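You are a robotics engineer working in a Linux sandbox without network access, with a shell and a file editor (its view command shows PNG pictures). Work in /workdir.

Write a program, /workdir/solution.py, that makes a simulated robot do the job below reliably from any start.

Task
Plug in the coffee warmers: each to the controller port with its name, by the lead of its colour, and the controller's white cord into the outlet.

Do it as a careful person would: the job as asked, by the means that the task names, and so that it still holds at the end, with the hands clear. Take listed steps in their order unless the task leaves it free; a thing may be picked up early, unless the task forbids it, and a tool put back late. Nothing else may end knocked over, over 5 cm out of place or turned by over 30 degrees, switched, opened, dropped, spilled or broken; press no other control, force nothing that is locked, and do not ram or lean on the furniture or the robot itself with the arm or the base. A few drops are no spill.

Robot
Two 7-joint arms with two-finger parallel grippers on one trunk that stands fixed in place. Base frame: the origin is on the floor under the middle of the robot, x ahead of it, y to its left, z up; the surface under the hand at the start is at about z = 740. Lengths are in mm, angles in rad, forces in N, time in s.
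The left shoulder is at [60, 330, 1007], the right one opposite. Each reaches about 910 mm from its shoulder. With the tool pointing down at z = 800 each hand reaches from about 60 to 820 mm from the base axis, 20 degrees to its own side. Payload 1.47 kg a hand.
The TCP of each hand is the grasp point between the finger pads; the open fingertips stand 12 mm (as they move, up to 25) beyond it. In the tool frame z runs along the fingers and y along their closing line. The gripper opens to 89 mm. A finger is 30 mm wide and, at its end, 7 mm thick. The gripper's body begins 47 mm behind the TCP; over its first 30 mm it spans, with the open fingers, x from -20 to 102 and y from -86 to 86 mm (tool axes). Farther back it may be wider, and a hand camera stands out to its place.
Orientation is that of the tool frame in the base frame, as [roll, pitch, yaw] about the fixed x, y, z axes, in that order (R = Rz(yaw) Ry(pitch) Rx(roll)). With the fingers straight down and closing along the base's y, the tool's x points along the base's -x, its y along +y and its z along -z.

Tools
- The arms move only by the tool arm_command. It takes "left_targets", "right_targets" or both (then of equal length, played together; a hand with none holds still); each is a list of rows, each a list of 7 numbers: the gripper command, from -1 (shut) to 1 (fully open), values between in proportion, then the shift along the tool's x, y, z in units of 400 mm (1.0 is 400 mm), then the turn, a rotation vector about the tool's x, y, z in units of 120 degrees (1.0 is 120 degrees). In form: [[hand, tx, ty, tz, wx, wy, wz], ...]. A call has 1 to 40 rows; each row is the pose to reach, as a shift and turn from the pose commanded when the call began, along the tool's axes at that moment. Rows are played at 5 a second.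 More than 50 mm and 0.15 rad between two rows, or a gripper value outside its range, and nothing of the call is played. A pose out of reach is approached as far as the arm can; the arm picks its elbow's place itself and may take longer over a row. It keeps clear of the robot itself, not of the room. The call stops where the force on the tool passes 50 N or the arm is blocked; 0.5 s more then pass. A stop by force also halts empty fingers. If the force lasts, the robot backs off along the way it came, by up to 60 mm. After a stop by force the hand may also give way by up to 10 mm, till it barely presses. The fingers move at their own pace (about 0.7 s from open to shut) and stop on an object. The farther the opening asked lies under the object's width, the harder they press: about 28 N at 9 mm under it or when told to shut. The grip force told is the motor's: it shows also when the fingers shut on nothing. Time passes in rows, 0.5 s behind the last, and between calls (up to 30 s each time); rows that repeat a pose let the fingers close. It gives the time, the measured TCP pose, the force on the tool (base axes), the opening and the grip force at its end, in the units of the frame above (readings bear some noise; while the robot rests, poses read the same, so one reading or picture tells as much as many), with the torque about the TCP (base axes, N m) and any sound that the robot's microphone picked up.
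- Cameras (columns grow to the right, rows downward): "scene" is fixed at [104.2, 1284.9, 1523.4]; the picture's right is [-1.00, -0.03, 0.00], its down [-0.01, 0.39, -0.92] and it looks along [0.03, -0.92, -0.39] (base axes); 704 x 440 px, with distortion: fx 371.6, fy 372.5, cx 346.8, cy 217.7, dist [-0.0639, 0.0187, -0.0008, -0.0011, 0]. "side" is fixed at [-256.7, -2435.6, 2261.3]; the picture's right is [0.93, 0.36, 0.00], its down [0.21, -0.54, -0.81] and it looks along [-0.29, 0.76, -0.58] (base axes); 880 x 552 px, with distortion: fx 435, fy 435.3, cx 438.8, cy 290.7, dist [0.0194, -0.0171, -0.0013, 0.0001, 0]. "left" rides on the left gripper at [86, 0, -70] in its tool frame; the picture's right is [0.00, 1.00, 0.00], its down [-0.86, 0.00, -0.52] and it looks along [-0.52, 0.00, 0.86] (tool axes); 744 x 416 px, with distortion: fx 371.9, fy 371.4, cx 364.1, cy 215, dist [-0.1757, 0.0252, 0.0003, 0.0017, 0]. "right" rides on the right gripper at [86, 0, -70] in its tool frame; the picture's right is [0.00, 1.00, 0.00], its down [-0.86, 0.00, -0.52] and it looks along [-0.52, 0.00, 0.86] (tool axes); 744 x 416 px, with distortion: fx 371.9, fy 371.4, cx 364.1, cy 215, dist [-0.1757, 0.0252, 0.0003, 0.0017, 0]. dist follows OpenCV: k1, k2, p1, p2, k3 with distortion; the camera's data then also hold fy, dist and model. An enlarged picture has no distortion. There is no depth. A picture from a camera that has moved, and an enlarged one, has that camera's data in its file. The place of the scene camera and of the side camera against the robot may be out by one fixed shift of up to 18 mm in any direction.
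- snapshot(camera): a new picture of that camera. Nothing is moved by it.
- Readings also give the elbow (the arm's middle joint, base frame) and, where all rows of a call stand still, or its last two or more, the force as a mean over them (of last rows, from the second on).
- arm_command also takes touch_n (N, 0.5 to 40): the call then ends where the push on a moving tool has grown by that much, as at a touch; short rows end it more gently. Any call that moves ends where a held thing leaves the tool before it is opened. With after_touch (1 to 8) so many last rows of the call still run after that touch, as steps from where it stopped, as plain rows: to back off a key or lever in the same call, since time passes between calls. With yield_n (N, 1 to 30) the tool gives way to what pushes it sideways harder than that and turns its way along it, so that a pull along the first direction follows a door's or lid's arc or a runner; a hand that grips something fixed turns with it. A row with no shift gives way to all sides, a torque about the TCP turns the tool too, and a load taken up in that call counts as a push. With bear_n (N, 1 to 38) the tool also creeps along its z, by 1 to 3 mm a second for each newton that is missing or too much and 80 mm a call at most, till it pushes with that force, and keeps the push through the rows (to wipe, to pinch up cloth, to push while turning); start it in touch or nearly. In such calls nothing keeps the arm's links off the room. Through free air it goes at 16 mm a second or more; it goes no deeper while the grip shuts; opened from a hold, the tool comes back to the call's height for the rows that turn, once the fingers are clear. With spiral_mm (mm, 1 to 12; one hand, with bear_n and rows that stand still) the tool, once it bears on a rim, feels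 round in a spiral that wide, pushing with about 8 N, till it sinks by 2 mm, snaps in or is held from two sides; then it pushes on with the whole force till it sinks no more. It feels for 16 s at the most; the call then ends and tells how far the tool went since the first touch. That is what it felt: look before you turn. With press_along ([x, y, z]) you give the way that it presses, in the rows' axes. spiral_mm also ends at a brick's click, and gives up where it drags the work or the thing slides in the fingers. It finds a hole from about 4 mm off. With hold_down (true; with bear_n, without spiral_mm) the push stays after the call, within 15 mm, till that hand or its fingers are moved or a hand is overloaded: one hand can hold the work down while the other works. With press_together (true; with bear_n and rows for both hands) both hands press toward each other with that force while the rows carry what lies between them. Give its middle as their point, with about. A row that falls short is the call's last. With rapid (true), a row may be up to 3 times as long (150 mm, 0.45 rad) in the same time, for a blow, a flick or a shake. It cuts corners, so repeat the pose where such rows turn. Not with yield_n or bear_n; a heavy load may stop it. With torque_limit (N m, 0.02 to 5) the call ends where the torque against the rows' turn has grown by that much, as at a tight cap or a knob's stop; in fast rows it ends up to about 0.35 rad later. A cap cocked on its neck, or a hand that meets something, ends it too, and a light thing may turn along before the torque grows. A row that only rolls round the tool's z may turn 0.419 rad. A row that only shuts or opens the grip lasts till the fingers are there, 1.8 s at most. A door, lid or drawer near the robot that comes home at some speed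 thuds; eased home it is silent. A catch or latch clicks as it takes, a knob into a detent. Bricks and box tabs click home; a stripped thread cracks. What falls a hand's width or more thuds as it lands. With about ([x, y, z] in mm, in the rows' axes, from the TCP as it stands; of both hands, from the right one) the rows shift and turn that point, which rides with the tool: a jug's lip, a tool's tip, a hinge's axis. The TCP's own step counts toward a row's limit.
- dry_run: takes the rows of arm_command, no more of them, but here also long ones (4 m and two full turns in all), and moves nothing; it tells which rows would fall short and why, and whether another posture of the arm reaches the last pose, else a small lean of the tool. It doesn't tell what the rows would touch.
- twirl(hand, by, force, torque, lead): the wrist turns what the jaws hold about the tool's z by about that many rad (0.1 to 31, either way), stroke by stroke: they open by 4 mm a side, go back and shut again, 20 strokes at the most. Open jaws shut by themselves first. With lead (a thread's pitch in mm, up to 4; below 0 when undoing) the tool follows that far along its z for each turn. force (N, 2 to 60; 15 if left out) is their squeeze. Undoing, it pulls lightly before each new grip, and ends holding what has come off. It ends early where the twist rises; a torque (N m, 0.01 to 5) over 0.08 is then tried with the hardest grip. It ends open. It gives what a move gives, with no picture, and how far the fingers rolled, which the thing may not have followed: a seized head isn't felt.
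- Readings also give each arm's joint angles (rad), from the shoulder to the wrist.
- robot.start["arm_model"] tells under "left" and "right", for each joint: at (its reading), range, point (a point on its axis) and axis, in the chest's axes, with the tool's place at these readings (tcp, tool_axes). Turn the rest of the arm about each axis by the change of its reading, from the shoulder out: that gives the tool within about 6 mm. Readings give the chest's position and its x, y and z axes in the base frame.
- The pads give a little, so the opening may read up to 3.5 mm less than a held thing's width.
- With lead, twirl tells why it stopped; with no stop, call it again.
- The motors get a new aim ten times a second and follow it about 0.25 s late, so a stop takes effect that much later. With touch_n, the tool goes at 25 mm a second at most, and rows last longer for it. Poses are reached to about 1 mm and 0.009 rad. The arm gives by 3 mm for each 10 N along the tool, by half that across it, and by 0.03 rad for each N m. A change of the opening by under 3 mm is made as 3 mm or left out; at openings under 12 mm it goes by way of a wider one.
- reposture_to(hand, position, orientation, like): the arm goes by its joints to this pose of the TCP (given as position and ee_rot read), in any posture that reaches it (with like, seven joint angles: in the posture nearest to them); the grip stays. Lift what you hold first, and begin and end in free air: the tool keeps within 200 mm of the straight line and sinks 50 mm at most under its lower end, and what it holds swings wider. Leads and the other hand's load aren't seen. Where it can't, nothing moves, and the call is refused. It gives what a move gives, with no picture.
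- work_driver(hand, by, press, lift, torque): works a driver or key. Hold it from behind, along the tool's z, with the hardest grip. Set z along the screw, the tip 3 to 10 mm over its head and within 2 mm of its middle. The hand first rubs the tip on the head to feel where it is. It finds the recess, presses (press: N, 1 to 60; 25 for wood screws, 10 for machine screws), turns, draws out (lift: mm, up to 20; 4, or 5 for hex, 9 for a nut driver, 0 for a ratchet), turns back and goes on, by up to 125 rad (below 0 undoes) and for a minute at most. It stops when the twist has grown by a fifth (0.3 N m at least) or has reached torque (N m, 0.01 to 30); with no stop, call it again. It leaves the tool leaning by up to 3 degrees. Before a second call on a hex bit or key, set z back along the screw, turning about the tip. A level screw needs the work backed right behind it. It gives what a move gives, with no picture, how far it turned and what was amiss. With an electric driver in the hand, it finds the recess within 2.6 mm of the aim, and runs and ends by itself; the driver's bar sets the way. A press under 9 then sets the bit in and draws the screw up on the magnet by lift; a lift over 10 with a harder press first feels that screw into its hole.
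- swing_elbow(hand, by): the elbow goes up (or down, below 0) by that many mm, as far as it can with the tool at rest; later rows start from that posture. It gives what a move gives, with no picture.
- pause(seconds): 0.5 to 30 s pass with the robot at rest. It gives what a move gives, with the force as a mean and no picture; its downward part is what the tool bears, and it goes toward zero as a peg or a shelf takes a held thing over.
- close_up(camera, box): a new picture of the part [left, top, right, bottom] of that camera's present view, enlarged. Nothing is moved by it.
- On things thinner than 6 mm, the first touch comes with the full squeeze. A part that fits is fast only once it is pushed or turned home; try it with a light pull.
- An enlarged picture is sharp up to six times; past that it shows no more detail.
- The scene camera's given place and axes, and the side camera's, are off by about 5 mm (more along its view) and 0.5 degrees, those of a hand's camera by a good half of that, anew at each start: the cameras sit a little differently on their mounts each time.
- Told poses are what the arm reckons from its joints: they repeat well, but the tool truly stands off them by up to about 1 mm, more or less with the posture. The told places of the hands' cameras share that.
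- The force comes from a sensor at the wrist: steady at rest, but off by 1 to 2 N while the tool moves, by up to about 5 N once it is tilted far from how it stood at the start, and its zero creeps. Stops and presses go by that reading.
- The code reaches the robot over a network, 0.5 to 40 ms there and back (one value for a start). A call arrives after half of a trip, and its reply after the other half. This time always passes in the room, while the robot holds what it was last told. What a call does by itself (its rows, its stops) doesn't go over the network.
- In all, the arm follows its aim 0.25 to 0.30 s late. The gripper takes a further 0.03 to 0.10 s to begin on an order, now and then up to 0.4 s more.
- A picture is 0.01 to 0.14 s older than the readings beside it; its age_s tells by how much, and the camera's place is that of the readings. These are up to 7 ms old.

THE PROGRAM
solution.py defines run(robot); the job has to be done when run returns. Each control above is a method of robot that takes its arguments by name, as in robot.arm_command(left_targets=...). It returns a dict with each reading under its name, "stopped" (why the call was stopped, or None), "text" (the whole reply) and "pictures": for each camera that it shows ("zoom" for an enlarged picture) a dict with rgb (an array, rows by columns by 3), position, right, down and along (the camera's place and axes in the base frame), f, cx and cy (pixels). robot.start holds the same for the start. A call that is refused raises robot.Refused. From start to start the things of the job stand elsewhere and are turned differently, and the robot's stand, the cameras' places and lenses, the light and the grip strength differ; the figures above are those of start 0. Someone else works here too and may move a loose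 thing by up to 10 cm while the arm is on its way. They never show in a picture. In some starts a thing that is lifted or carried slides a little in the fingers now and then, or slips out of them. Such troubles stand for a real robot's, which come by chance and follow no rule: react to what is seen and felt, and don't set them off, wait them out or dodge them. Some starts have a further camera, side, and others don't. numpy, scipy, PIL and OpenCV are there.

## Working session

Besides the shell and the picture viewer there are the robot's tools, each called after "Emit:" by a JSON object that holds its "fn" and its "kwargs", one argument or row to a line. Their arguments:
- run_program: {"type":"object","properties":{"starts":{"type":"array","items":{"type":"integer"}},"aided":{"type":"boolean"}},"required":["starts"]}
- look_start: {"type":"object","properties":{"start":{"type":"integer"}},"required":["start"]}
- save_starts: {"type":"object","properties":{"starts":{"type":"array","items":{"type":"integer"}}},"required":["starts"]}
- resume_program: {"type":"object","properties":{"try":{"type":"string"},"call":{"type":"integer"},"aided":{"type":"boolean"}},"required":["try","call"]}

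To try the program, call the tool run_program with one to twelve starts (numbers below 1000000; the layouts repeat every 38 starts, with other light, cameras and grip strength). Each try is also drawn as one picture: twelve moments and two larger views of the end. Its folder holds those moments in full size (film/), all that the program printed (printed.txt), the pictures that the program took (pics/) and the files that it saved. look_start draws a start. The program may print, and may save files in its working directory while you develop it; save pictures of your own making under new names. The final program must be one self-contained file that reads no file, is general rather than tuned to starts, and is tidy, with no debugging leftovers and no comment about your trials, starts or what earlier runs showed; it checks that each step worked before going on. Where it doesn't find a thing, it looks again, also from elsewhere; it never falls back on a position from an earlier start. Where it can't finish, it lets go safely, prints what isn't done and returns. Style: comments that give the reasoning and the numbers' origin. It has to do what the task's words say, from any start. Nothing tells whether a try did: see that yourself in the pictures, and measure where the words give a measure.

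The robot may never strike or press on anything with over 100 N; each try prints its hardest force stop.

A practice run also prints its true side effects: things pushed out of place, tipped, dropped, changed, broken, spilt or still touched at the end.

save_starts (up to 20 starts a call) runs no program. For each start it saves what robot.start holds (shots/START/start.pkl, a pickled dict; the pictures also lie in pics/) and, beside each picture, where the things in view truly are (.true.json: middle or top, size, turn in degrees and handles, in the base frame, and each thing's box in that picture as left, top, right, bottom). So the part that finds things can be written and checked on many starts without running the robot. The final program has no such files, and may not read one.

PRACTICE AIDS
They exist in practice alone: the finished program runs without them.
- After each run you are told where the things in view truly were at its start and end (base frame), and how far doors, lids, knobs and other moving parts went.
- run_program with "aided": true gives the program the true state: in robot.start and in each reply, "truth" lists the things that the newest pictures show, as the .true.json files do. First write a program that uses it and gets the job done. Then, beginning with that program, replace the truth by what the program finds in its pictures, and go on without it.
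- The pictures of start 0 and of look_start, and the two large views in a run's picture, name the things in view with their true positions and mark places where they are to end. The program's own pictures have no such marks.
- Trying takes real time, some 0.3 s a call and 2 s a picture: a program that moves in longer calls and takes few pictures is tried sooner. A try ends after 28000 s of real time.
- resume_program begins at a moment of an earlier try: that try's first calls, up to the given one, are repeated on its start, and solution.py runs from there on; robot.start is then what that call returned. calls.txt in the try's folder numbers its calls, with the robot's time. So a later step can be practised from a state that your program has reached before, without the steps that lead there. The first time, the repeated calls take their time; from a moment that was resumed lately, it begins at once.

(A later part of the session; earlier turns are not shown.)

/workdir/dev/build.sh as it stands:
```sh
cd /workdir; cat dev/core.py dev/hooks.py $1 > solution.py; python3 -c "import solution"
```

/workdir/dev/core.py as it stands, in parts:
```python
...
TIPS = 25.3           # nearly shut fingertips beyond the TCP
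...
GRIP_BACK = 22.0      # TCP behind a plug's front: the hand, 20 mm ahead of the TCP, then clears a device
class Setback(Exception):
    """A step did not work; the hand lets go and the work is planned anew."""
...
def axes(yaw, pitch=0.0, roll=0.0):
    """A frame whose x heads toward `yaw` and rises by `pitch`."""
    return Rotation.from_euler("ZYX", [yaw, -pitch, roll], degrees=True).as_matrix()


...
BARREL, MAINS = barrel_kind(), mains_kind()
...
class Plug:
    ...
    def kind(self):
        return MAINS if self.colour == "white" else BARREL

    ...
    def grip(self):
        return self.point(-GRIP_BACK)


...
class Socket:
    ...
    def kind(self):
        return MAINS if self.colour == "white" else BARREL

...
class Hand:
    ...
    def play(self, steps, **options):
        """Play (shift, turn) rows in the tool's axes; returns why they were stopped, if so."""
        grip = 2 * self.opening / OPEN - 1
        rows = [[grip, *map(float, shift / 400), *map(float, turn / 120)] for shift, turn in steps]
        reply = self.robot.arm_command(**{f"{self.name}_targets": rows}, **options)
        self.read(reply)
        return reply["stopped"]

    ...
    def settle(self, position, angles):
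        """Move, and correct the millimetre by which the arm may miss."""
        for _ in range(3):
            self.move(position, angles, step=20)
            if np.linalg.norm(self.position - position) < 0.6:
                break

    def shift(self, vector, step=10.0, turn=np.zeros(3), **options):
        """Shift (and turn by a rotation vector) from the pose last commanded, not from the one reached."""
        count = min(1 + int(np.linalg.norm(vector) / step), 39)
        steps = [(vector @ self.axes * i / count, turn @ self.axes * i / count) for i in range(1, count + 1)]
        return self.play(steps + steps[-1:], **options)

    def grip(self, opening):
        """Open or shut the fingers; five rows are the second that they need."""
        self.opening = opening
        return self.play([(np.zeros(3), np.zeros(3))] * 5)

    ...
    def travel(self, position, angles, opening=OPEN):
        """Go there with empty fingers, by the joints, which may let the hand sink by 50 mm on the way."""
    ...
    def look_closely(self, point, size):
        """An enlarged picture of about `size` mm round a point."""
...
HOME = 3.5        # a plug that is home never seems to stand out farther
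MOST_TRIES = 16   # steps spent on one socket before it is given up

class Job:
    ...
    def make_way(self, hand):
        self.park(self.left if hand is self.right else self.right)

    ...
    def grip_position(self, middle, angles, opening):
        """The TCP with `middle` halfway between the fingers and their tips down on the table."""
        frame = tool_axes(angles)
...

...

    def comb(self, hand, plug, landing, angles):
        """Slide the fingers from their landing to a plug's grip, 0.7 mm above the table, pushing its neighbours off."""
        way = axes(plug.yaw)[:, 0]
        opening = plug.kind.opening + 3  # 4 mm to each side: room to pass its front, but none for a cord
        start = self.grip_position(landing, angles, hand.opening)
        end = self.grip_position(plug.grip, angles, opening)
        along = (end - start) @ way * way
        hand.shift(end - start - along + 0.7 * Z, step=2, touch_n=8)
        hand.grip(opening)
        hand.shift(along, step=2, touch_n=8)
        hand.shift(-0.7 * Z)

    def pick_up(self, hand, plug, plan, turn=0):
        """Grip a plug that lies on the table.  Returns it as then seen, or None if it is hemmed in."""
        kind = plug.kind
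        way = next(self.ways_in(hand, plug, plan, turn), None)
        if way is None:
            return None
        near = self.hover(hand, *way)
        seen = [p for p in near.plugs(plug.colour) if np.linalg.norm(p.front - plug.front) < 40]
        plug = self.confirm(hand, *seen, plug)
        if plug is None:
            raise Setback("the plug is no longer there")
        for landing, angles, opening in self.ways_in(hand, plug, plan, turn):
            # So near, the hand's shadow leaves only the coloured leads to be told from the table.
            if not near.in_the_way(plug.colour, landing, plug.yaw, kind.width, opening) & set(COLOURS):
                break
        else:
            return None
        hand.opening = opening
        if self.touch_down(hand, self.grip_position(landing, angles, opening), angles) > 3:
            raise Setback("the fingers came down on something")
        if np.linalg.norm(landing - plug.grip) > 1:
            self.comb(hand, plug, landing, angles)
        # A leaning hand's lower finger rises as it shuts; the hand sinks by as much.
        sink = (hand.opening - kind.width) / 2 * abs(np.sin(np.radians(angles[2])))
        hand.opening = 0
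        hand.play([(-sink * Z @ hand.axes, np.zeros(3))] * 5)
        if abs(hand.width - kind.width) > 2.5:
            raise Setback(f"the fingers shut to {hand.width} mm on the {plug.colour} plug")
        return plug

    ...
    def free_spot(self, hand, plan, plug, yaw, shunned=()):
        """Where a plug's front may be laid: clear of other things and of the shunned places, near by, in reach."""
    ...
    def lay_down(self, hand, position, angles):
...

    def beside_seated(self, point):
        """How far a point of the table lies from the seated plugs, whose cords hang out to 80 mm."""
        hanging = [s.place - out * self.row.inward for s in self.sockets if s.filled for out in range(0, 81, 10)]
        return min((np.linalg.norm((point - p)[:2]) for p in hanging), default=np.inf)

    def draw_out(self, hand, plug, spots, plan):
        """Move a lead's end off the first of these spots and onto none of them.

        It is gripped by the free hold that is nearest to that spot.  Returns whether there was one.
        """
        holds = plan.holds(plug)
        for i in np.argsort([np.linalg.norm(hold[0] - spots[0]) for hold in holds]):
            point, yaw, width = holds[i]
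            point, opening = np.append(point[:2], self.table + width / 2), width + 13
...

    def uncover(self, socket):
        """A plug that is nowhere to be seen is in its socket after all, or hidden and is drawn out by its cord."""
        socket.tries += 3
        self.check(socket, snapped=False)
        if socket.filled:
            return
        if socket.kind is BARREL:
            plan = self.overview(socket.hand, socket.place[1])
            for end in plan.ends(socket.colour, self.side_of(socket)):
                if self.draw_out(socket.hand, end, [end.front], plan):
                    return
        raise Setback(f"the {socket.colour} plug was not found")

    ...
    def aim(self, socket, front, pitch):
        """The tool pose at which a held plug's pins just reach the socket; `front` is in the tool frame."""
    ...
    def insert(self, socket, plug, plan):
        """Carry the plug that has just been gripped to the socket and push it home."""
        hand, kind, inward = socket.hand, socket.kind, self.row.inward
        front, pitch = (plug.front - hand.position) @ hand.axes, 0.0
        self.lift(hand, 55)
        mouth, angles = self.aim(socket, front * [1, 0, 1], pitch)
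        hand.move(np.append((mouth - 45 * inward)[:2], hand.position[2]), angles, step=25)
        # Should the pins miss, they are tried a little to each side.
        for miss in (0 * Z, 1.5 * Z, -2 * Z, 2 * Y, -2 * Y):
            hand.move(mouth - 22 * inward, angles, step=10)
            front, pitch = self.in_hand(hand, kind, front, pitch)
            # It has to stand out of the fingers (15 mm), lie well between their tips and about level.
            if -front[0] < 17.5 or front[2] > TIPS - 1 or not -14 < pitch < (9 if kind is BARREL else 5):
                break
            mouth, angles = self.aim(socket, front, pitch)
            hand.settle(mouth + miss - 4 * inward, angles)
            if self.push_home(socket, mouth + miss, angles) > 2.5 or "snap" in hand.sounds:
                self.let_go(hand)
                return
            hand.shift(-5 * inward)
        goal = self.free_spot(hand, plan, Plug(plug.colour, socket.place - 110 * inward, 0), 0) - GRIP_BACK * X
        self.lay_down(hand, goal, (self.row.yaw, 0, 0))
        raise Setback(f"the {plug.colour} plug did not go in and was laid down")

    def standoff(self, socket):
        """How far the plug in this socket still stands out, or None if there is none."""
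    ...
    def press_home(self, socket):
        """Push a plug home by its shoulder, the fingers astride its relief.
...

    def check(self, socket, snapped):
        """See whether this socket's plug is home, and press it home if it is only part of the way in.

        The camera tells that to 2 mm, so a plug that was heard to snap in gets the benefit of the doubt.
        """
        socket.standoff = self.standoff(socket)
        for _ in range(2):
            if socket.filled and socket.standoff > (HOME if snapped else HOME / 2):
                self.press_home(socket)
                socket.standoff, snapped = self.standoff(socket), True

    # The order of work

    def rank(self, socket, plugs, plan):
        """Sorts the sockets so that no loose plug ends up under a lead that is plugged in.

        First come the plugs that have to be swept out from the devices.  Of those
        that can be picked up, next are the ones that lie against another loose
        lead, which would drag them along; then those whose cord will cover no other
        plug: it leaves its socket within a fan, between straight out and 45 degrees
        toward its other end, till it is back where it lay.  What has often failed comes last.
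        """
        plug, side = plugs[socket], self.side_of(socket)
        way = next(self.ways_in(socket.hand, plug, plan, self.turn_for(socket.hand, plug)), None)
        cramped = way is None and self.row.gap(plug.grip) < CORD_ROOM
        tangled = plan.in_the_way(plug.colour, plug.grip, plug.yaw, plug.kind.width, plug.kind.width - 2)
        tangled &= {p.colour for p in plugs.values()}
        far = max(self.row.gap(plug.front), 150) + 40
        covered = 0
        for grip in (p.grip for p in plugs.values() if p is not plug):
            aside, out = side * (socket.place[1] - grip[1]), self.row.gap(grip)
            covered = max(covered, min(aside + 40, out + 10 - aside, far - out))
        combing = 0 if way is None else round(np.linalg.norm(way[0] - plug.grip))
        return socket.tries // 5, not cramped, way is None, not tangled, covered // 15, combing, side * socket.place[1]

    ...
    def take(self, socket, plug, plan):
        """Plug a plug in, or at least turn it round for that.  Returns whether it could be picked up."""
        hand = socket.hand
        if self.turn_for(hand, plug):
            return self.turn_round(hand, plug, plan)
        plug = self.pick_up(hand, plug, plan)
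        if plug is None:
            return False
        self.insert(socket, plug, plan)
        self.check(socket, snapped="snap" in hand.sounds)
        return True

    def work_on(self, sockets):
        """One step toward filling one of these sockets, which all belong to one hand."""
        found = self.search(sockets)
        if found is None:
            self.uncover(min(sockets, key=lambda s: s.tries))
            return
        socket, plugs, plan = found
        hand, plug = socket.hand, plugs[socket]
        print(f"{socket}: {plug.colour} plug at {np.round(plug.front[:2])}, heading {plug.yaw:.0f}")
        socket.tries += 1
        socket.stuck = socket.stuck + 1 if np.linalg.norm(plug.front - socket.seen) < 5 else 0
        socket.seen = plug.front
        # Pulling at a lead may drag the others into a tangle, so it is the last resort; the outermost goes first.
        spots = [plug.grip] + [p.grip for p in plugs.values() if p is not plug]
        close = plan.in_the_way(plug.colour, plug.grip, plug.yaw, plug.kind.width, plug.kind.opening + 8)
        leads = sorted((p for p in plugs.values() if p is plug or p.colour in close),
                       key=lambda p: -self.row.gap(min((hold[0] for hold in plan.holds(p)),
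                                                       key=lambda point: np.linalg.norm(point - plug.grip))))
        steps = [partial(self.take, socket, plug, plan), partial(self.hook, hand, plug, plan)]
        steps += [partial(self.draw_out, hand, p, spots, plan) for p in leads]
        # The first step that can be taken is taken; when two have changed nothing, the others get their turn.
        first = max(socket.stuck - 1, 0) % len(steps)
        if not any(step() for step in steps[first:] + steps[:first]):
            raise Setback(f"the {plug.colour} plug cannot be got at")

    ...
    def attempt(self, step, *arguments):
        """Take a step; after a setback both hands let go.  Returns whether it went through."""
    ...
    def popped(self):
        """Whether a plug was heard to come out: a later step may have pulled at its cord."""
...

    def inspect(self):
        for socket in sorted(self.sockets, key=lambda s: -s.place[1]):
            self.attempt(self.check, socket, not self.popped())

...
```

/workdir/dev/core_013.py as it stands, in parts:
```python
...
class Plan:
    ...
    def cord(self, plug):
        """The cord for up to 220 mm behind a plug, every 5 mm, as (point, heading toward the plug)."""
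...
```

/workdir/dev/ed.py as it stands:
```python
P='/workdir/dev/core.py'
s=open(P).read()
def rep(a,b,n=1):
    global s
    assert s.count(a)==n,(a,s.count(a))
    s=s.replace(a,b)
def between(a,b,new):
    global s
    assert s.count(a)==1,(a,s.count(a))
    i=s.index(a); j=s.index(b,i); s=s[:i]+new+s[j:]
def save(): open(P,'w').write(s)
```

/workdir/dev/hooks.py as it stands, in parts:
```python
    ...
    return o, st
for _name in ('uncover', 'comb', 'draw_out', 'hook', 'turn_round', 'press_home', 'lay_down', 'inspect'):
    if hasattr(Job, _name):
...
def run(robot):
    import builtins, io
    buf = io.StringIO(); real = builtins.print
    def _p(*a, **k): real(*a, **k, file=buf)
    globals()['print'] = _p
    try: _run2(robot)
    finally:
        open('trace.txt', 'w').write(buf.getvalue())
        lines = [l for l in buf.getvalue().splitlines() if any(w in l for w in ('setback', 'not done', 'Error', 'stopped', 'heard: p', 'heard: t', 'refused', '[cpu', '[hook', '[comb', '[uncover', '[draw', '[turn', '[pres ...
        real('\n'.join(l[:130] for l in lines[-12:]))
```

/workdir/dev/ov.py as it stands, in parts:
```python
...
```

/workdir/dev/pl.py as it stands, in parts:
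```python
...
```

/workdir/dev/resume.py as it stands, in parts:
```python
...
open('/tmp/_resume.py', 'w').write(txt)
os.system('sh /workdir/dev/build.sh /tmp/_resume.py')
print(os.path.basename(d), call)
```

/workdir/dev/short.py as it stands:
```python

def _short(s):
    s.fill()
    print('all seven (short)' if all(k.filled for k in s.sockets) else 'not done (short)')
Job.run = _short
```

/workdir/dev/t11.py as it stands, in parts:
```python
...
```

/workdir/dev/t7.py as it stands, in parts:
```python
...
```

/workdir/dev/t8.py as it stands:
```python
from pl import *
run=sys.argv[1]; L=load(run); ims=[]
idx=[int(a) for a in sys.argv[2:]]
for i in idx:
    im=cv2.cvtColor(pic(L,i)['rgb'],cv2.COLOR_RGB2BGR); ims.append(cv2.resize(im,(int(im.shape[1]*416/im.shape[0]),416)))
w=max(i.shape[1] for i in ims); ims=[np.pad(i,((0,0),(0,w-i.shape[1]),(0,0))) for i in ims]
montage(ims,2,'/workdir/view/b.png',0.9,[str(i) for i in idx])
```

```bash
cd /workdir && dev/py dev/t8.py 029_start88 178 179 194 260 && python dev/t7.py 029_start88 178 194 left | cut -c1-220
```

```text
178 snapshot
179 close_up
180 arm_command {} [557.6 304.6 815.6] [180.   0. -92.] F [ 0.1  0.  -0.2] w 18.4 J [-1.05, 0.77, 1.23, 2.05, -0.89, 1.0, -0.96] None
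       left joints allow a turn about the tool's z of: [2.269, -4.538]
181 arm_command {'touch_n': 6} [557.4 304.1 783.7] [180.   0. -92.] F [-0.1  0.1 -0.2] w 18.4 J [-1.0, 0.81, 1.15, 2.06, -0.95, 0.95, -0.93] None
       left joints allow a turn about the tool's z of: [2.269, -5.236]
182 arm_command {} [557.2 304.4 782.7] [180.   0. -92.] F [ 0.1  0.1 -0.4] w 18.4 J [-1.0, 0.81, 1.15, 2.06, -0.95, 0.94, -0.93] None
       left joints allow a turn about the tool's z of: [2.269, -5.236]
183 arm_command {} [557.5 304.3 783.7] [180.   0. -92.] F [-0.2 -0.1 -0.1] w 18.4 J [-1.0, 0.81, 1.15, 2.06, -0.95, 0.95, -0.93] None
       left joints allow a turn about the tool's z of: [2.269, -5.236]
184 arm_command {'touch_n': 3} [558.3 303.4 765.5] [180.   0. -92.] F [-0.1  0.3  0. ] w 18.4 J [-0.96, 0.83, 1.1, 2.05, -0.98, 0.92, -0.91] stopped in row 22 (left hand): the force on the tool changed by as much as was 
       left joints allow a turn about the tool's z of: [2.269, -5.236] | stopped in row 22 (left hand): the force on the tool changed by as much as was asked; the commanded pose now lies on the row's line, as far along a
185 arm_command {'touch_n': 8} [558.3 303.5 765.5] [180.   0. -92.] F [-0.2  0.1 -0.2] w 18.4 J [-0.96, 0.83, 1.1, 2.05, -0.98, 0.92, -0.91] None
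       left joints allow a turn about the tool's z of: [2.269, -5.236]
186 arm_command {} [557.9 303.6 765.7] [180.   0. -92.] F [ 0.   0.4 -0.3] w 21.6 J [-0.97, 0.83, 1.1, 2.06, -0.98, 0.92, -0.91] None
       left joints allow a turn about the tool's z of: [2.269, -5.236]
187 arm_command {'touch_n': 8} [557.3 293.8 765.6] [180.   0. -92.] F [ 0.1  0.2 -0.5] w 21.6 J [-0.95, 0.83, 1.1, 2.06, -0.98, 0.92, -0.89] None
       left joints allow a turn about the tool's z of: [2.269, -5.236]
188 arm_command {} [557.4 294.  765.6] [180.   0. -92.] F [ 0.1  0.3 -0.4] w 21.6 J [-0.95, 0.83, 1.1, 2.06, -0.98, 0.92, -0.89] None
       left joints allow a turn about the tool's z of: [2.269, -5.236]
189 arm_command {} [557.4 293.9 765.6] [180.   0. -92.] F [ 0.3  0.2 -0.5] w 14.4 J [-0.95, 0.83, 1.1, 2.06, -0.98, 0.92, -0.89] None
       left joints allow a turn about the tool's z of: [2.269, -5.236]
190 arm_command {} [557.  293.7 776.9] [180.   0. -92.] F [ 0.1  0.1 -0.7] w 14.4 J [-0.96, 0.81, 1.13, 2.06, -0.95, 0.93, -0.91] None
       left joints allow a turn about the tool's z of: [2.269, -5.236]
191 arm_command {} [557.4 294.3 820.6] [180.   0. -92.] F [ 0.  -0.1 -0.7] w 14.4 J [-1.03, 0.74, 1.22, 2.05, -0.86, 1.0, -0.96] None
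       left joints allow a turn about the tool's z of: [2.269, -4.538]
192 arm_command {} [622.5 164.5 820.2] [-180.    0. -180.] F [ 0.3 -0.1 -0.8] w 14.4 J [-0.61, 1.07, 1.26, 1.65, -1.06, 1.26, -2.26] None
       left joints allow a turn about the tool's z of: [0.873, -6.283]
193 arm_command {} [646.  165.7 799.7] [ 180.    0. -180.] F [ 0.1  0.  -0.6] w 14.4 J [-0.53, 1.12, 1.2, 1.54, -1.09, 1.26, -2.3] None
       left joints allow a turn about the tool's z of: [0.698, -6.283]
194 close_up
```

View /workdir/view/b.png

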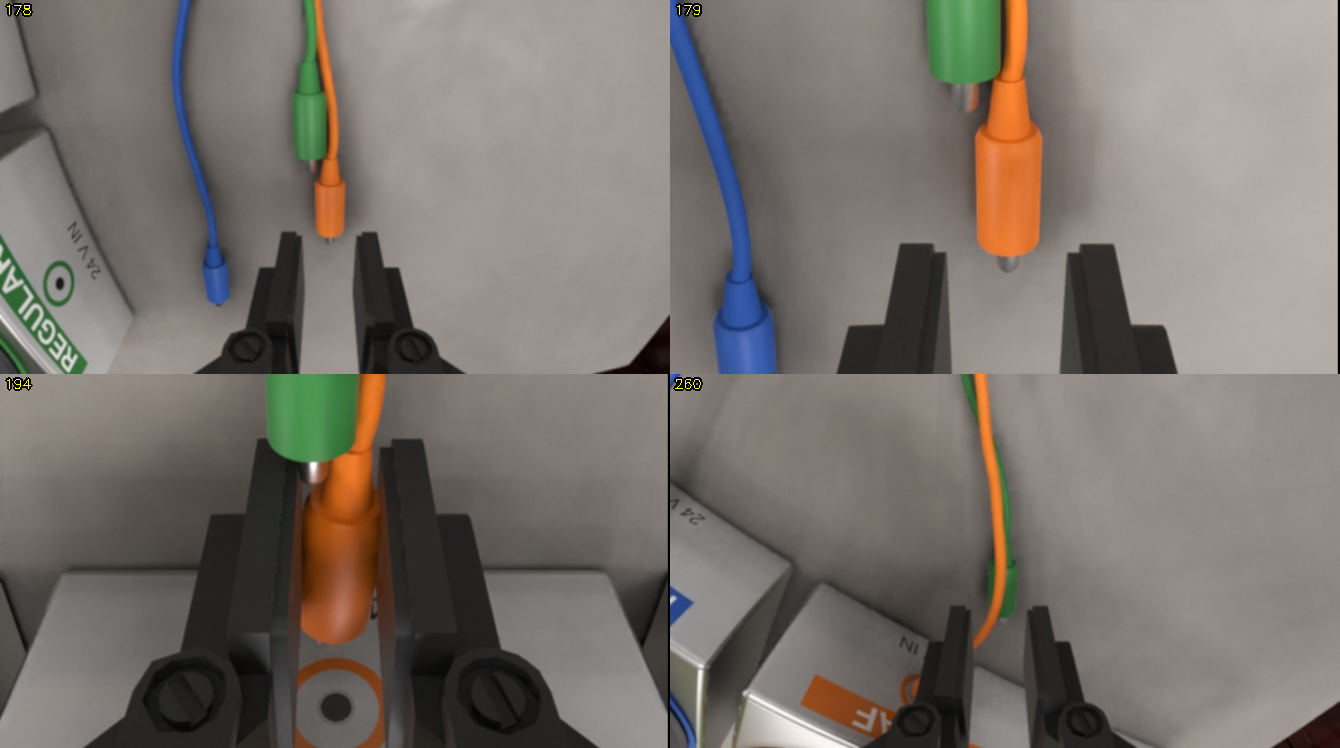

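```bash
cd /workdir && cat > /tmp/e1.py <<'EOF'
import sys; sys.path.insert(0,'/workdir/dev')
import ed
from ed import rep, between, save
between('''    def comb(self, hand, plug, landing, angles):''', '''    def pick_up(self''', '''    def comb(self, hand, plug, landing, angles, beyond=0.0):
        """Slide the fingers from their landing to a plug's grip, 0.7 mm above the table, pushing its neighbours off.

        On the way they may go so far `beyond` the grip, toward the cord.
        """
        way = axes(plug.yaw)[:, 0]
        opening = plug.kind.opening + 3  # 4 mm to each side: room to pass its front, but none for a cord
        start = self.grip_position(landing, angles, hand.width)
        end = self.grip_position(plug.grip, angles, opening)
        along = (end - start) @ way * way
        hand.shift(end - start - along + 0.7 * Z, step=2, touch_n=8)
        hand.grip(opening)
        hand.shift(along - beyond * way, step=2, touch_n=8)
        hand.shift((end - hand.position) @ way * way - 0.7 * Z, step=2)

    def shut_on(self, hand, plug):
        """Shut the fingers; returns by how much they then stand wider than this plug alone would hold them."""
        # A leaning hand's lower finger rises as it shuts, so the hand sinks by as much.
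        lean = abs(np.sin(np.radians(hand.angles[2])))
        sink = (hand.opening - plug.kind.width) / 2 * lean
        hand.opening = 0
        hand.play([(-sink * Z @ hand.axes, np.zeros(3))] * 5)
        return hand.width - plug.kind.width - 3 * lean  # a lean of 15 degrees adds 0.8 mm to the reading

''')
rep('''        # A leaning hand's lower finger rises as it shuts; the hand sinks by as much.
        sink = (hand.opening - kind.width) / 2 * abs(np.sin(np.radians(angles[2])))
        hand.opening = 0
        hand.play([(-sink * Z @ hand.axes, np.zeros(3))] * 5)
        if abs(hand.width - kind.width) > 2.5:
''', '''        # A neighbour's pin that is caught beside the relief adds 1.4 mm or more, and would be carried along.
        if self.shut_on(hand, plug) > 0.7:
            self.comb(hand, plug, plug.grip, angles, beyond=16)
            self.shut_on(hand, plug)
        if abs(hand.width - kind.width) > 2.5:
''')
between('''    def beside_seated(self, point):''', '''    def draw_out(self''', '''    def put_aside(self, socket, plan, shunned=()):
        """Lay down a plug that is held before its socket."""
        plug = Plug(socket.colour, socket.place - 110 * self.row.inward, 0)
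        goal = self.free_spot(socket.hand, plan, plug, 0, shunned) - GRIP_BACK * X
        self.lay_down(socket.hand, goal, (self.row.yaw, 0, 0))

    def beside(self, socket, point):
        """How far a point of the table lies from a seated plug and its cord, which hangs out to 80 mm."""
        hanging = socket.place - np.arange(0, 81, 10)[:, None] * self.row.inward
        return np.linalg.norm((hanging - point)[:, :2], axis=1).min()

    def beside_seated(self, point):
        return min((self.beside(s, point) for s in self.sockets if s.filled), default=np.inf)

''')
rep('''        goal = self.free_spot(hand, plan, Plug(plug.colour, socket.place - 110 * inward, 0), 0) - GRIP_BACK * X
        self.lay_down(hand, goal, (self.row.yaw, 0, 0))
''', '''        self.put_aside(socket, plan)
''')
rep('''    def uncover(self, socket):''', '''    def unplug(self, hand, plug, plan):
        """Take out the seated plug whose cord shuts a loose one in.  Returns whether there was one."""
        seated = [s for s in self.sockets if s.filled and s.hand is hand and s.kind is BARREL
                  and s.tries < PATIENCE and self.beside(s, plug.grip) < 60]
        if not seated:
            return False
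        socket = min(seated, key=lambda s: self.beside(s, plug.grip))
        mouth, angles = self.aim(socket, np.array([-GRIP_BACK - 2, 0, TIPS - BARREL.width / 2]), 0)
        position = mouth + BARREL.pins * self.row.inward
        self.make_way(hand)
        hand.travel(position + 40 * Z, angles, BARREL.opening + 6)
        hand.settle(position, angles)
        hand.grip(0)
        # It then waits till the other one is in.
        socket.standoff, socket.tries = None, PATIENCE
        hand.shift(-35 * self.row.inward, step=1.5)
        if abs(hand.width - BARREL.width) > 2.5:
            raise Setback(f"the fingers slid off the {socket.colour} plug")
        self.put_aside(socket, plan, [plug.grip])
        return True

    def uncover(self, socket):''')
rep("self.check(socket, snapped=False)", "self.check(socket, -np.inf)")
between('''    def check(self, socket, snapped):''', '''    # The order of work''', '''    def check(self, socket, allowed):
        """See whether this socket has its plug, and press it home if it stands out farther than allowed."""
        socket.standoff = self.standoff(socket)
        for limit in (allowed, HOME):
            if socket.filled and socket.standoff > limit:
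                self.press_home(socket)
                socket.standoff = self.standoff(socket)

''')
rep('''        self.check(socket, snapped="snap" in hand.sounds)
''', '''        # The camera tells the depth to 2 mm only, so a plug that was not heard to snap in is pressed anyhow.
        self.check(socket, HOME if "snap" in hand.sounds else -np.inf)
''')
rep("self.attempt(self.check, socket, not self.popped())", "self.attempt(self.check, socket, HOME / 2 if self.popped() else HOME)")
rep("return socket.tries // 5, not cramped", "return socket.tries // PATIENCE, not cramped")
rep('''        steps += [partial(self.draw_out, hand, p, spots, plan) for p in leads]
''', '''        steps += [partial(self.draw_out, hand, p, spots, plan) for p in leads]
        steps += [partial(self.unplug, hand, plug, plan)]
''')
rep('''MOST_TRIES = 16 ''', '''PATIENCE = 5      # steps spent on one socket before the others go first
MOST_TRIES = 16 ''')
save()
EOF
python /tmp/e1.py && sed -i "s/'press_home', 'lay_down', 'inspect')/'press_home', 'lay_down', 'inspect', 'unplug')/; s/'\[turn', '\[press'/'[turn', '[unplug', '[press'/" dev/hooks.py && dev/py dev/resume.py 029_start88 170 dev/short.py && dev/py dev/t11.py | tail -12
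```

```text
029_start88 170
022_start12 219 0.0 14.4 224
022_start12 351 0.0 13.7 356
023_start54 114 0.0 14.1 119
029_start82 209 0.0 14.8 214
029_start88 189 0.0 14.4 194
0.0 333 {12.7: 90, 12.8: 136, 12.9: 70, 13.0: 16, 13.1: 3, 13.2: 4, 13.3: 2, 13.6: 2, 13.7: 3, 14.0: 3, 14.1: 1, 14.4: 2, 14.8: 1}
2.5 6 {12.7: 1, 12.8: 2, 12.9: 1, 13.3: 2}
5.0 11 {13.1: 4, 13.2: 3, 13.3: 4}
7.5 7 {13.2: 1, 13.6: 4, 13.7: 2}
10.0 11 {13.5: 2, 13.6: 3, 13.7: 6}
12.5 8 {13.5: 2, 13.6: 4, 13.7: 1, 13.9: 1}
15.0 5 {13.6: 3, 13.7: 1, 14.0: 1}
```

```bash
cd /workdir && sed -n 160,175p runs/029_start88/calls.txt | cut -c1-150; sed -n 248,258p runs/029_start88/calls.txt | cut -c1-150
```

```text
160 216.1 s snapshot
161 216.5 s close_up
162 220.1 s reposture_to
163 221.7 s arm_command
164 222.7 s arm_command
165 225.2 s arm_command
166 226.2 s arm_command
167 231.4 s arm_command
168 232.4 s arm_command
169 235.8 s arm_command
170 237.1 s arm_command
171 238.9 s arm_command
172 242.1 s reposture_to
173 243.1 s arm_command
174 243.1 s snapshot
175 243.4 s close_up
248 347.9 s arm_command
249 350.1 s arm_command
250 351.7 s arm_command
251 352.9 s arm_command
252 352.9 s close_up
253 355.0 s arm_command
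254 357.6 s reposture_to
255 358.6 s arm_command
256 358.6 s snapshot
257 358.9 s close_up
258 361.5 s reposture_to
```

```bash
cd /workdir && grep -n "def shut_on\|def unplug\|def put_aside\|PATIENCE" dev/core.py && grep -c "_BASE\[0\] = 170" solution.py
```

```text
727:PATIENCE = 5      # steps spent on one socket before the others go first
963:    def shut_on(self, hand, plug):
1034:    def put_aside(self, socket, plan, shunned=()):
1127:    def unplug(self, hand, plug, plan):
1130:                  and s.tries < PATIENCE and self.beside(s, plug.grip) < 60]
1141:        socket.standoff, socket.tries = None, PATIENCE
1319:        return socket.tries // PATIENCE, not cramped, way is None, not tangled, covered // 15, combing, side * socket.place[1]
1
```

Emit:
{"fn": "resume_program", "kwargs": {
  "try": "029_start88",
  "call": 170
}}

```text
start 88: the program ran to its end; ended at 520 s after 197 calls; force stops 0; side effects: none; picture: runs/030_start88/film.png
truly, at the start (base frame, mm): green lead middle [571.0, 25.0, 743.0]; green plug middle [575.0, 336.0, 746.0], turned 180.0 degrees; green plug middle [564.0, -287.0, 746.0], turned -173.0 degrees; orange lead middle [543.0, 104.0, 743.0]; orange plug middle [557.0, 418.0, 746.0], turned -12.0 degrees; orange plug middle [534.0, -210.0, 746.0], turned 179.0 degrees; blue lead middle [656.0, 63.0, 743.0]; blue plug middle [676.0, 374.0, 746.0], turned -11.0 degrees; blue plug middle [638.0, -248.0, 746.0], turned 180.0 degrees; white mains cord middle [626.0, -383.0, 746.0]; white mains plug middle [608.0, -464.0, 754.0], turned -90.0 degrees
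truly, at the end (base frame, mm): green lead middle [596.0, 72.0, 759.0]; green plug middle [685.0, 325.0, 780.0], turned -57.0 degrees; green plug middle [685.0, -142.0, 780.0], turned -146.0 degrees; orange lead middle [567.0, -71.0, 756.0]; orange plug middle [684.0, 165.0, 780.0], turned 170.0 degrees; orange plug middle [685.0, -277.0, 780.0], turned -158.0 degrees; blue lead middle [547.0, -67.0, 753.0]; blue plug middle [685.0, 5.0, 780.0], turned -17.0 degrees; blue plug middle [685.0, -210.0, 780.0], turned 97.0 degrees; white mains cord middle [626.0, -383.0, 746.0]; white mains plug middle [608.0, -464.0, 754.0], turned -90.0 degrees
    [comb 185] orange [5. 0.] open 19.0
    [comb 190] orange [0. 0.] open 0
    [ 279 heard: pop ]
    [unplug 271] green 
    [comb 338] orange [50.  0.] open 0
all seven (short)
[cpu] 10 pics 28
```

```bash
cd /workdir && cat runs/030_start88/trace.txt | cut -c1-200; dev/py dev/ov.py 030_start88 0 200 a.png
```

```text
[call 170]
      rank orange gap 142 y 292 yaw 87 [0, 1, 0, 0, 0, 10]
      rank green gap 134 y 250 yaw 88 [0, 1, 0, 0, 3, 50]
      rank blue gap 74 y 341 yaw 81 [0, 1, 0, 1, 0, 0]
    [lying 175] [558.6 317.5 746.4] yaw 87.5 pitch -0.3 met 0.84 [0.8, 0.79, 0.84, 0.45] 
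the warmer's DECAF port: orange plug at [559. 318.], heading 88
    [lying 179] [558.1 316.1 746.3] yaw 87.6 pitch -1.6 met 0.96 [0.95, 0.96, 0.55, 0.27, 0.95, 0.94, 0.56, 0.46] 
    [touch 185] 0.1 angles [87.6  0.  -0. ]
    [comb 185] orange [5. 0.] open 19.0
    [comb 190] orange [0. 0.] open 0
    [behind 200] [ 0.1  0.2 -1.1 -3.5] strength 0.37 
    held at [-22.3   0.2  20.3] pitch -3.5
    push 2.3/1 3.3/3 4.0/6 4.8/9 5.6/12 6.0/13 6.5/18 8.4/17 10.4/15 12.0/17 14.1/17*(0.3,-0.8) 13.9/3 14.0/1
    [behind 220] [ 3.  -0.1  0.   0. ] strength 0.43 
    standoff the warmer's DECAF port 0.2
[call 220]
      rank green gap 70 y 172 yaw 35 [0, 1, 0, 1, 1, 0]
      rank blue gap 74 y 341 yaw 81 [0, 1, 0, 1, 0, 0]
    [lying 225] [629.1 364.7 745.5] yaw 81.2 pitch -0.5 met 0.94 [0.94, 0.93, 0.87, 0.36] 
the warmer's HOT WATER port: blue plug at [629. 365.], heading 81
    [lying 229] [627.3 365.1 746.1] yaw 81.6 pitch -1.9 met 0.98 [0.98, 0.96, 0.51, 0.45, 0.98, 0.96, 0.78, 0.26] 
    [touch 237] 0.1 angles [81.6  0.  -0. ]
    [behind 243] [1.8 0.3 0.2 0.9] strength 0.41 
    held at [-24.8   0.3  19. ] pitch 0.9
    push 4.2/-1 4.6/5 5.4/6 6.2/9 6.9/11 8.5/11 10.5/10*(0.4,-0.4) 11.2/13 11.3/19 11.4/24 11.2/2 11.2/1
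    [behind 262] [ 3.4 -0.2 -0.1 -0.9] strength 0.41 
    standoff the warmer's HOT WATER port -0.1
[call 262]
      rank green gap 71 y 175 yaw 42 [0, 1, 0, 1, 0, 0]
    [lying 267] [646.3 191.3 745.8] yaw 43.9 pitch 2.1 met 0.93 [0.93, 0.92, 0.83, 0.34] 
the warmer's REGULAR port: green plug at [646. 191.], heading 44
    [lying 271] [645.  192.3 745.5] yaw 42.5 pitch -2.1 met 0.98 [0.98, 0.98, 0.5, 0.4, 0.97, 0.71, 0.5, 0.26] 
    [ 279 heard: pop ]
    [lay_down 279] 
    [unplug 271] green 
[call 283]
      rank orange gap 128 y 236 yaw 77 [1, 1, 0, 1, 2, 0]
      rank green gap 73 y 172 yaw 49 [0, 1, 0, 1, 3, 0]
    [lying 288] [642.5 190.6 745.5] yaw 48.4 pitch -1.6 met 0.96 [0.96, 0.95, 0.82, 0.35] 
the warmer's REGULAR port: green plug at [643. 191.], heading 48
    [lying 292] [641.4 191.6 745.6] yaw 49.7 pitch -2.2 met 0.99 [0.99, 0.96, 0.49, 0.46, 0.97, 0.96, 0.77, 0.46] 
    [touch 298] 0.1 angles [49.7  0.  -0. ]
    [behind 304] [0.9 0.  0.5 0.2] strength 0.37 
    held at [-22.2   0.   19.3] pitch 0.2
    push 4.5/-1 4.5/3 5.2/7 6.3/11 6.8/12 9.5/13*(0.1,-0.4) 10.7/12 11.0/19 11.1/24 10.9/3 11.0/2 11.0/-1
    [behind 323] [ 3.7 -0.1 -0.2 -1.1] strength 0.40 
    standoff the warmer's REGULAR port -0.3
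[call 323]
      rank orange gap 127 y 243 yaw 80 [1, 1, 0, 1, 0, 45]
    [lying 328] [578.4 268.1 746.4] yaw 81.1 pitch 0.2 met 0.73 [0.67, 0.51, 0.73, 0.22] 
the warmer's DECAF port: orange plug at [578. 268.], heading 81
    [lying 332] [577.4 267.5 745.9] yaw 80.9 pitch 0.1 met 0.82 [0.8, 0.51, 0.82, 0.23, 0.81, 0.81, 0.76, 0.26] 
    [touch 338] -0.9 angles [80.9  0.  -0. ]
    [comb 338] orange [50.  0.] open 0
    [behind 348] [ 0.8  0.3 -0.   0.9] strength 0.43 
    held at [-23.2   0.3  19.4] pitch 0.9
    push 1.8/-0 3.2/3 4.2/5 5.2/8 5.7/11 6.3/14 7.0/16 8.9/16 10.9/16*(0.5,-0.1) 11.0/21 10.8/3 10.7/-0
    [behind 367] [ 3.6  0.1 -0.1 -2. ] strength 0.42 
    standoff the warmer's DECAF port -0.3
all seven (short)
[cpu] 10 pics 28
```

View /workdir/view/a.png

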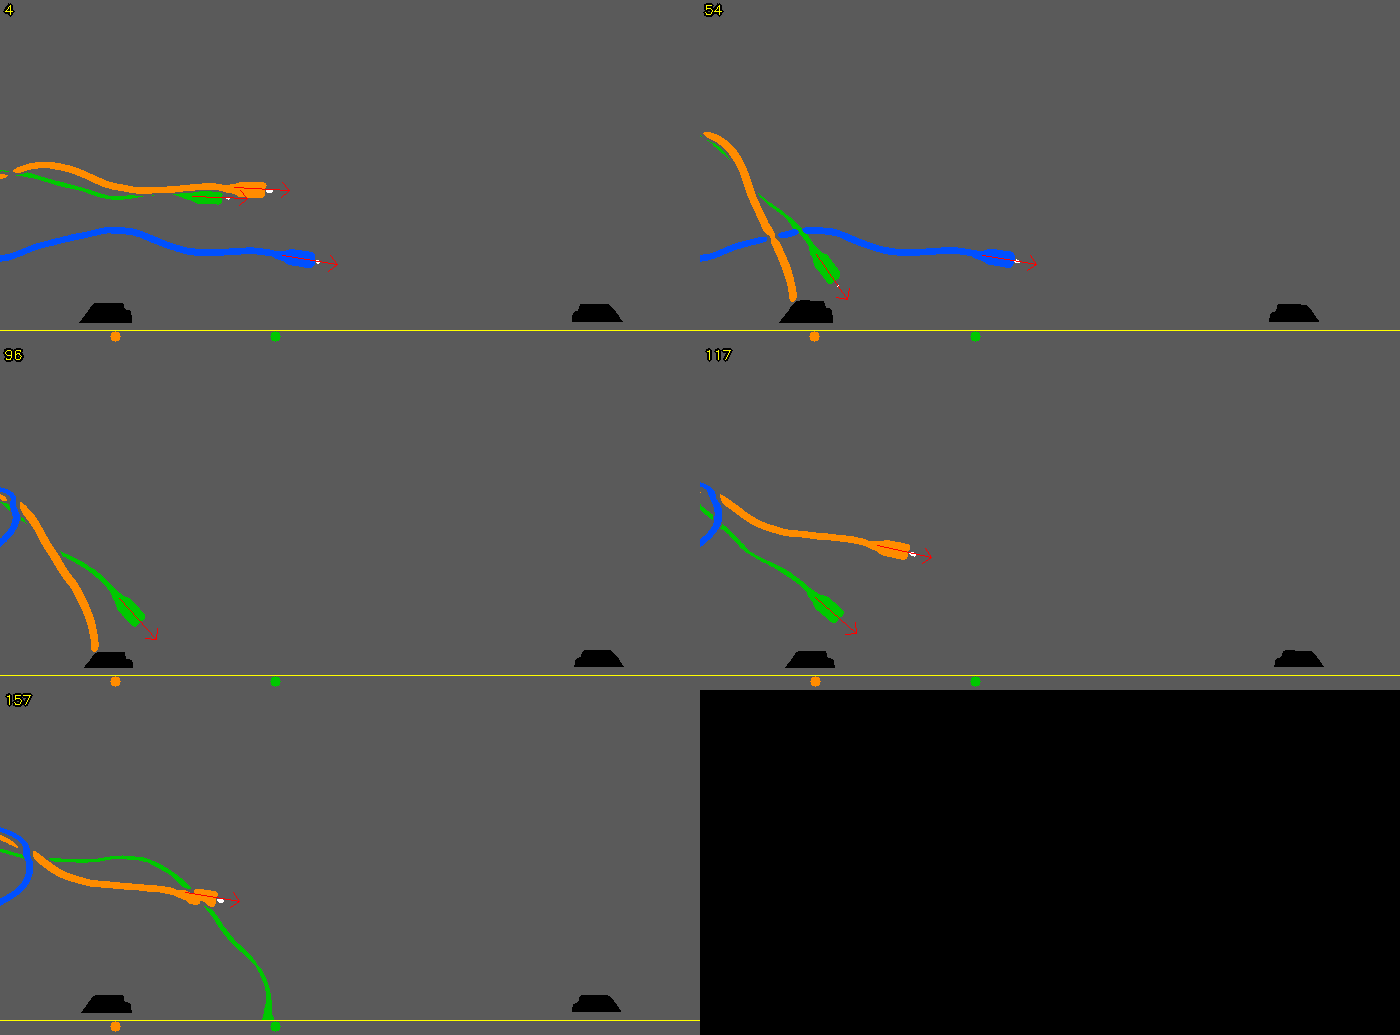

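```bash
cd /workdir && python dev/t7.py 030_start88 14 31 left | cut -c1-130 | grep -v "joints allow"; dev/py dev/t8.py 030_start88 9 30 101 162
```

```text
14 arm_command {} [557.6 299.5 782.8] [-180.    0.  -92.] F [ 0.2  0.3 -0.3] w 18.4 J [-0.99, 0.81, 1.15, 2.06, -0.95, 0.94, -0.92
15 arm_command {'touch_n': 3} [558.1 299.3 765.4] [-180.    0.  -92.] F [ 0.   0.4 -0.1] w 18.4 J [-0.96, 0.83, 1.1, 2.06, -0.98, 
16 arm_command {'touch_n': 8} [557.9 299.2 766.2] [-180.    0.  -92.] F [ 0.   0.1 -0.3] w 18.4 J [-0.96, 0.83, 1.1, 2.06, -0.98, 
17 arm_command {} [557.9 299.2 766.2] [-180.    0.  -92.] F [ 0.   0.  -0.3] w 21.6 J [-0.96, 0.83, 1.1, 2.06, -0.98, 0.92, -0.91]
18 arm_command {'touch_n': 8} [557.  294.  766.2] [-180.    0.  -92.] F [ 0.1  0.2 -0.5] w 21.6 J [-0.95, 0.83, 1.1, 2.06, -0.98, 
19 arm_command {} [556.9 293.8 765.2] [-180.    0.  -92.] F [ 0.1  0.2 -0.4] w 21.6 J [-0.95, 0.83, 1.1, 2.06, -0.98, 0.92, -0.89]
20 arm_command {} [556.9 293.8 765.2] [-180.    0.  -92.] F [ 0.1  0.2 -0.2] w 14.4 J [-0.95, 0.83, 1.1, 2.06, -0.98, 0.92, -0.89]
21 arm_command {'touch_n': 8} [556.9 293.8 765.2] [-180.    0.  -92.] F [ 0.2  0.1 -0.2] w 14.4 J [-0.95, 0.83, 1.1, 2.06, -0.98, 
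22 arm_command {} [557.  293.9 766.3] [-180.    0.  -92.] F [ 0.   0.2 -0.5] w 22.0 J [-0.95, 0.83, 1.1, 2.06, -0.98, 0.92, -0.9] 
23 arm_command {'touch_n': 8} [556.6 278.5 765.9] [-180.    0.  -92.] F [ 0.   0.4 -0.2] w 22.0 J [-0.91, 0.83, 1.1, 2.05, -0.98, 
24 arm_command {} [557.1 294.1 765.5] [-180.    0.  -92.] F [ 0.   0.  -0.3] w 22.0 J [-0.94, 0.82, 1.1, 2.06, -0.98, 0.91, -0.9] 
25 arm_command {} [557.2 294.  765.6] [-180.    0.  -92.] F [ 0.1 -0.1 -0.2] w 14.4 J [-0.94, 0.82, 1.1, 2.06, -0.98, 0.91, -0.9] 
26 arm_command {} [557.7 293.8 777.3] [-180.    0.  -92.] F [ 0.   0.  -1.1] w 14.4 J [-0.96, 0.8, 1.12, 2.06, -0.95, 0.93, -0.91]
27 arm_command {} [557.6 294.1 820.2] [-180.    0.  -92.] F [-0.1 -0.1 -0.7] w 14.4 J [-1.03, 0.75, 1.23, 2.05, -0.87, 1.0, -0.96]
28 arm_command {} [623.5 165.4 820.5] [-180.    0. -180.] F [-0.1  0.1 -0.4] w 14.4 J [-0.61, 1.07, 1.26, 1.64, -1.07, 1.26, -2.26
29 arm_command {} [645.5 165.7 799. ] [-180.   -0. -180.] F [ 0.1  0.  -0.4] w 14.4 J [-0.54, 1.12, 1.2, 1.53, -1.08, 1.26, -2.3] 
30 close_up
31 arm_command {} [662.1 164.5 799.5] [-180.    3. -180.] F [-0.1  0.1 -0.8] w 14.4 J [-0.52, 1.12, 1.19, 1.53, -1.12, 1.2, -2.29]
```

View /workdir/view/b.png

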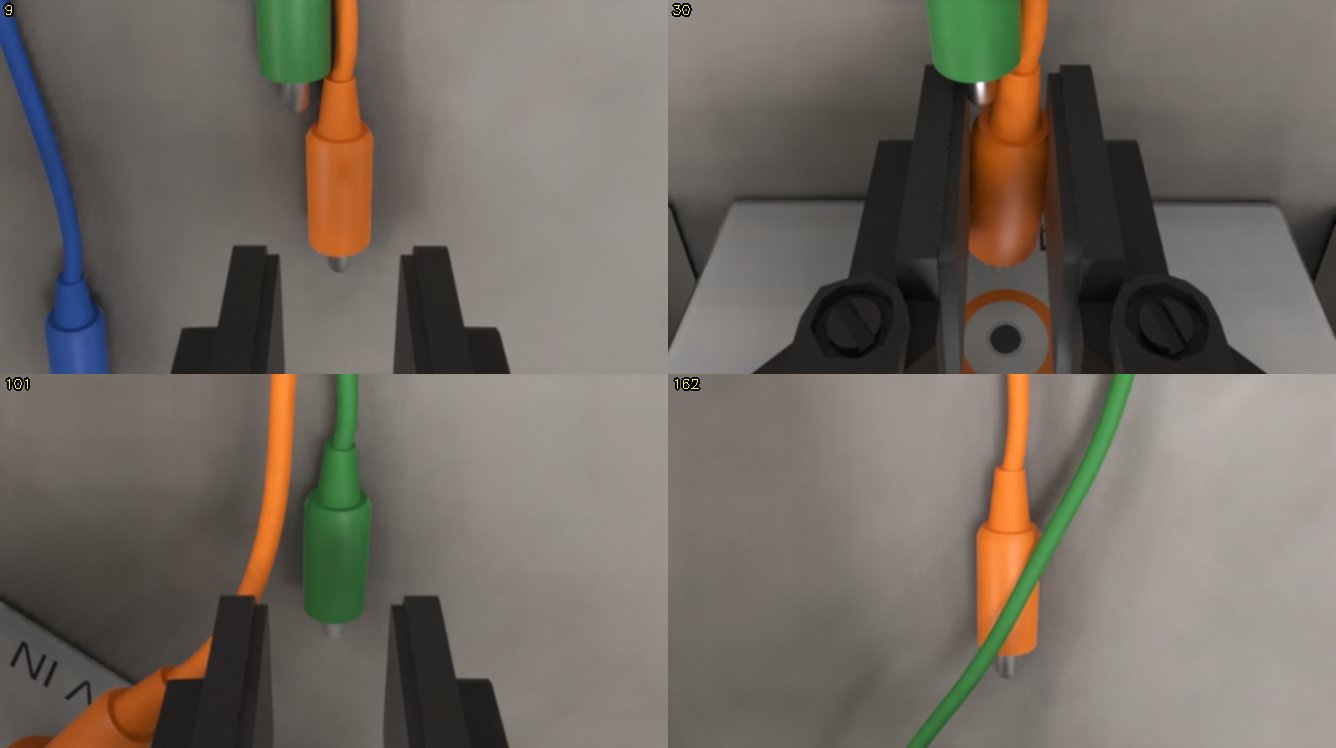

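```bash
cd /workdir && cat > dev/x1.py <<'EOF'

def _exp(s):
    h = s.left; h.opening = 0
    way = axes(h.angles[0])[:, 0]
    def shot(): h.look_closely(h.position - 19 * Z - 15 * way, 75); print('shot', len(_LOG) - 1, h.width, np.round(h.position, 1))
    shot()
    h.shift(0.7 * Z); h.grip(22); shot()
    h.shift(-16 * way, step=2); shot()
    h.shift(16 * way, step=2); shot()
    h.grip(16.5); shot()
    h.shift(-16 * way, step=2); shot()
    h.shift(16 * way, step=2); shot()
    h.shift(-0.7 * Z); h.grip(0); shot()
Job.run = _exp
EOF
dev/py dev/resume.py 029_start88 189 dev/x1.py
```

```text
029_start88 189
```

Emit:
{"fn": "resume_program", "kwargs": {
  "try": "029_start88",
  "call": 189
}}

```text
start 88: the program ran to its end; ended at 284 s after 17 calls; force stops 0; side effects: cw decaf lead a is still touched; picture: runs/031_start88/film.png
truly, at the start (base frame, mm): green lead middle [571.0, 25.0, 743.0]; green plug middle [575.0, 336.0, 746.0], turned 180.0 degrees; green plug middle [564.0, -287.0, 746.0], turned -173.0 degrees; orange lead middle [543.0, 104.0, 743.0]; orange plug middle [557.0, 418.0, 746.0], turned -12.0 degrees; orange plug middle [534.0, -210.0, 746.0], turned 179.0 degrees; blue lead middle [656.0, 63.0, 743.0]; blue plug middle [676.0, 374.0, 746.0], turned -11.0 degrees; blue plug middle [638.0, -248.0, 746.0], turned 180.0 degrees; white mains cord middle [626.0, -383.0, 746.0]; white mains plug middle [608.0, -464.0, 754.0], turned -90.0 degrees
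truly, at the end (base frame, mm): green lead middle [554.0, -28.0, 750.0]; green plug middle [573.0, 248.0, 746.0], turned 174.0 degrees; green plug middle [685.0, -142.0, 780.0], turned -126.0 degrees; orange lead middle [565.0, -24.0, 749.0]; orange plug middle [557.0, 292.0, 747.0], turned 3.0 degrees; orange plug middle [685.0, -278.0, 780.0], turned -62.0 degrees; blue lead middle [609.0, 41.0, 748.0]; blue plug middle [625.0, 350.0, 746.0], turned 171.0 degrees; blue plug middle [685.0, -210.0, 780.0], turned 95.0 degrees; white mains cord middle [626.0, -383.0, 746.0]; white mains plug middle [608.0, -464.0, 754.0], turned -90.0 degrees
[cpu] 0 pics 8
```

```bash
cd /workdir && cat runs/031_start88/trace.txt; dev/py dev/t8.py 031_start88 $(grep shot runs/031_start88/trace.txt | cut -d' ' -f2 | tr '\n' ' ')
```

```text
shot 1 14.4 [557.4 293.8 765.5]
shot 4 22.0 [557.4 293.8 765.5]
shot 6 22.0 [557.  278.3 765.8]
shot 8 22.0 [557.3 293.9 765.9]
shot 10 15.8 [557.3 293.9 765.9]
shot 12 15.8 [556.8 278.  766.1]
shot 14 15.8 [557.4 293.6 766. ]
shot 17 13.0 [557.3 293.6 765.3]
[cpu] 0 pics 8
```

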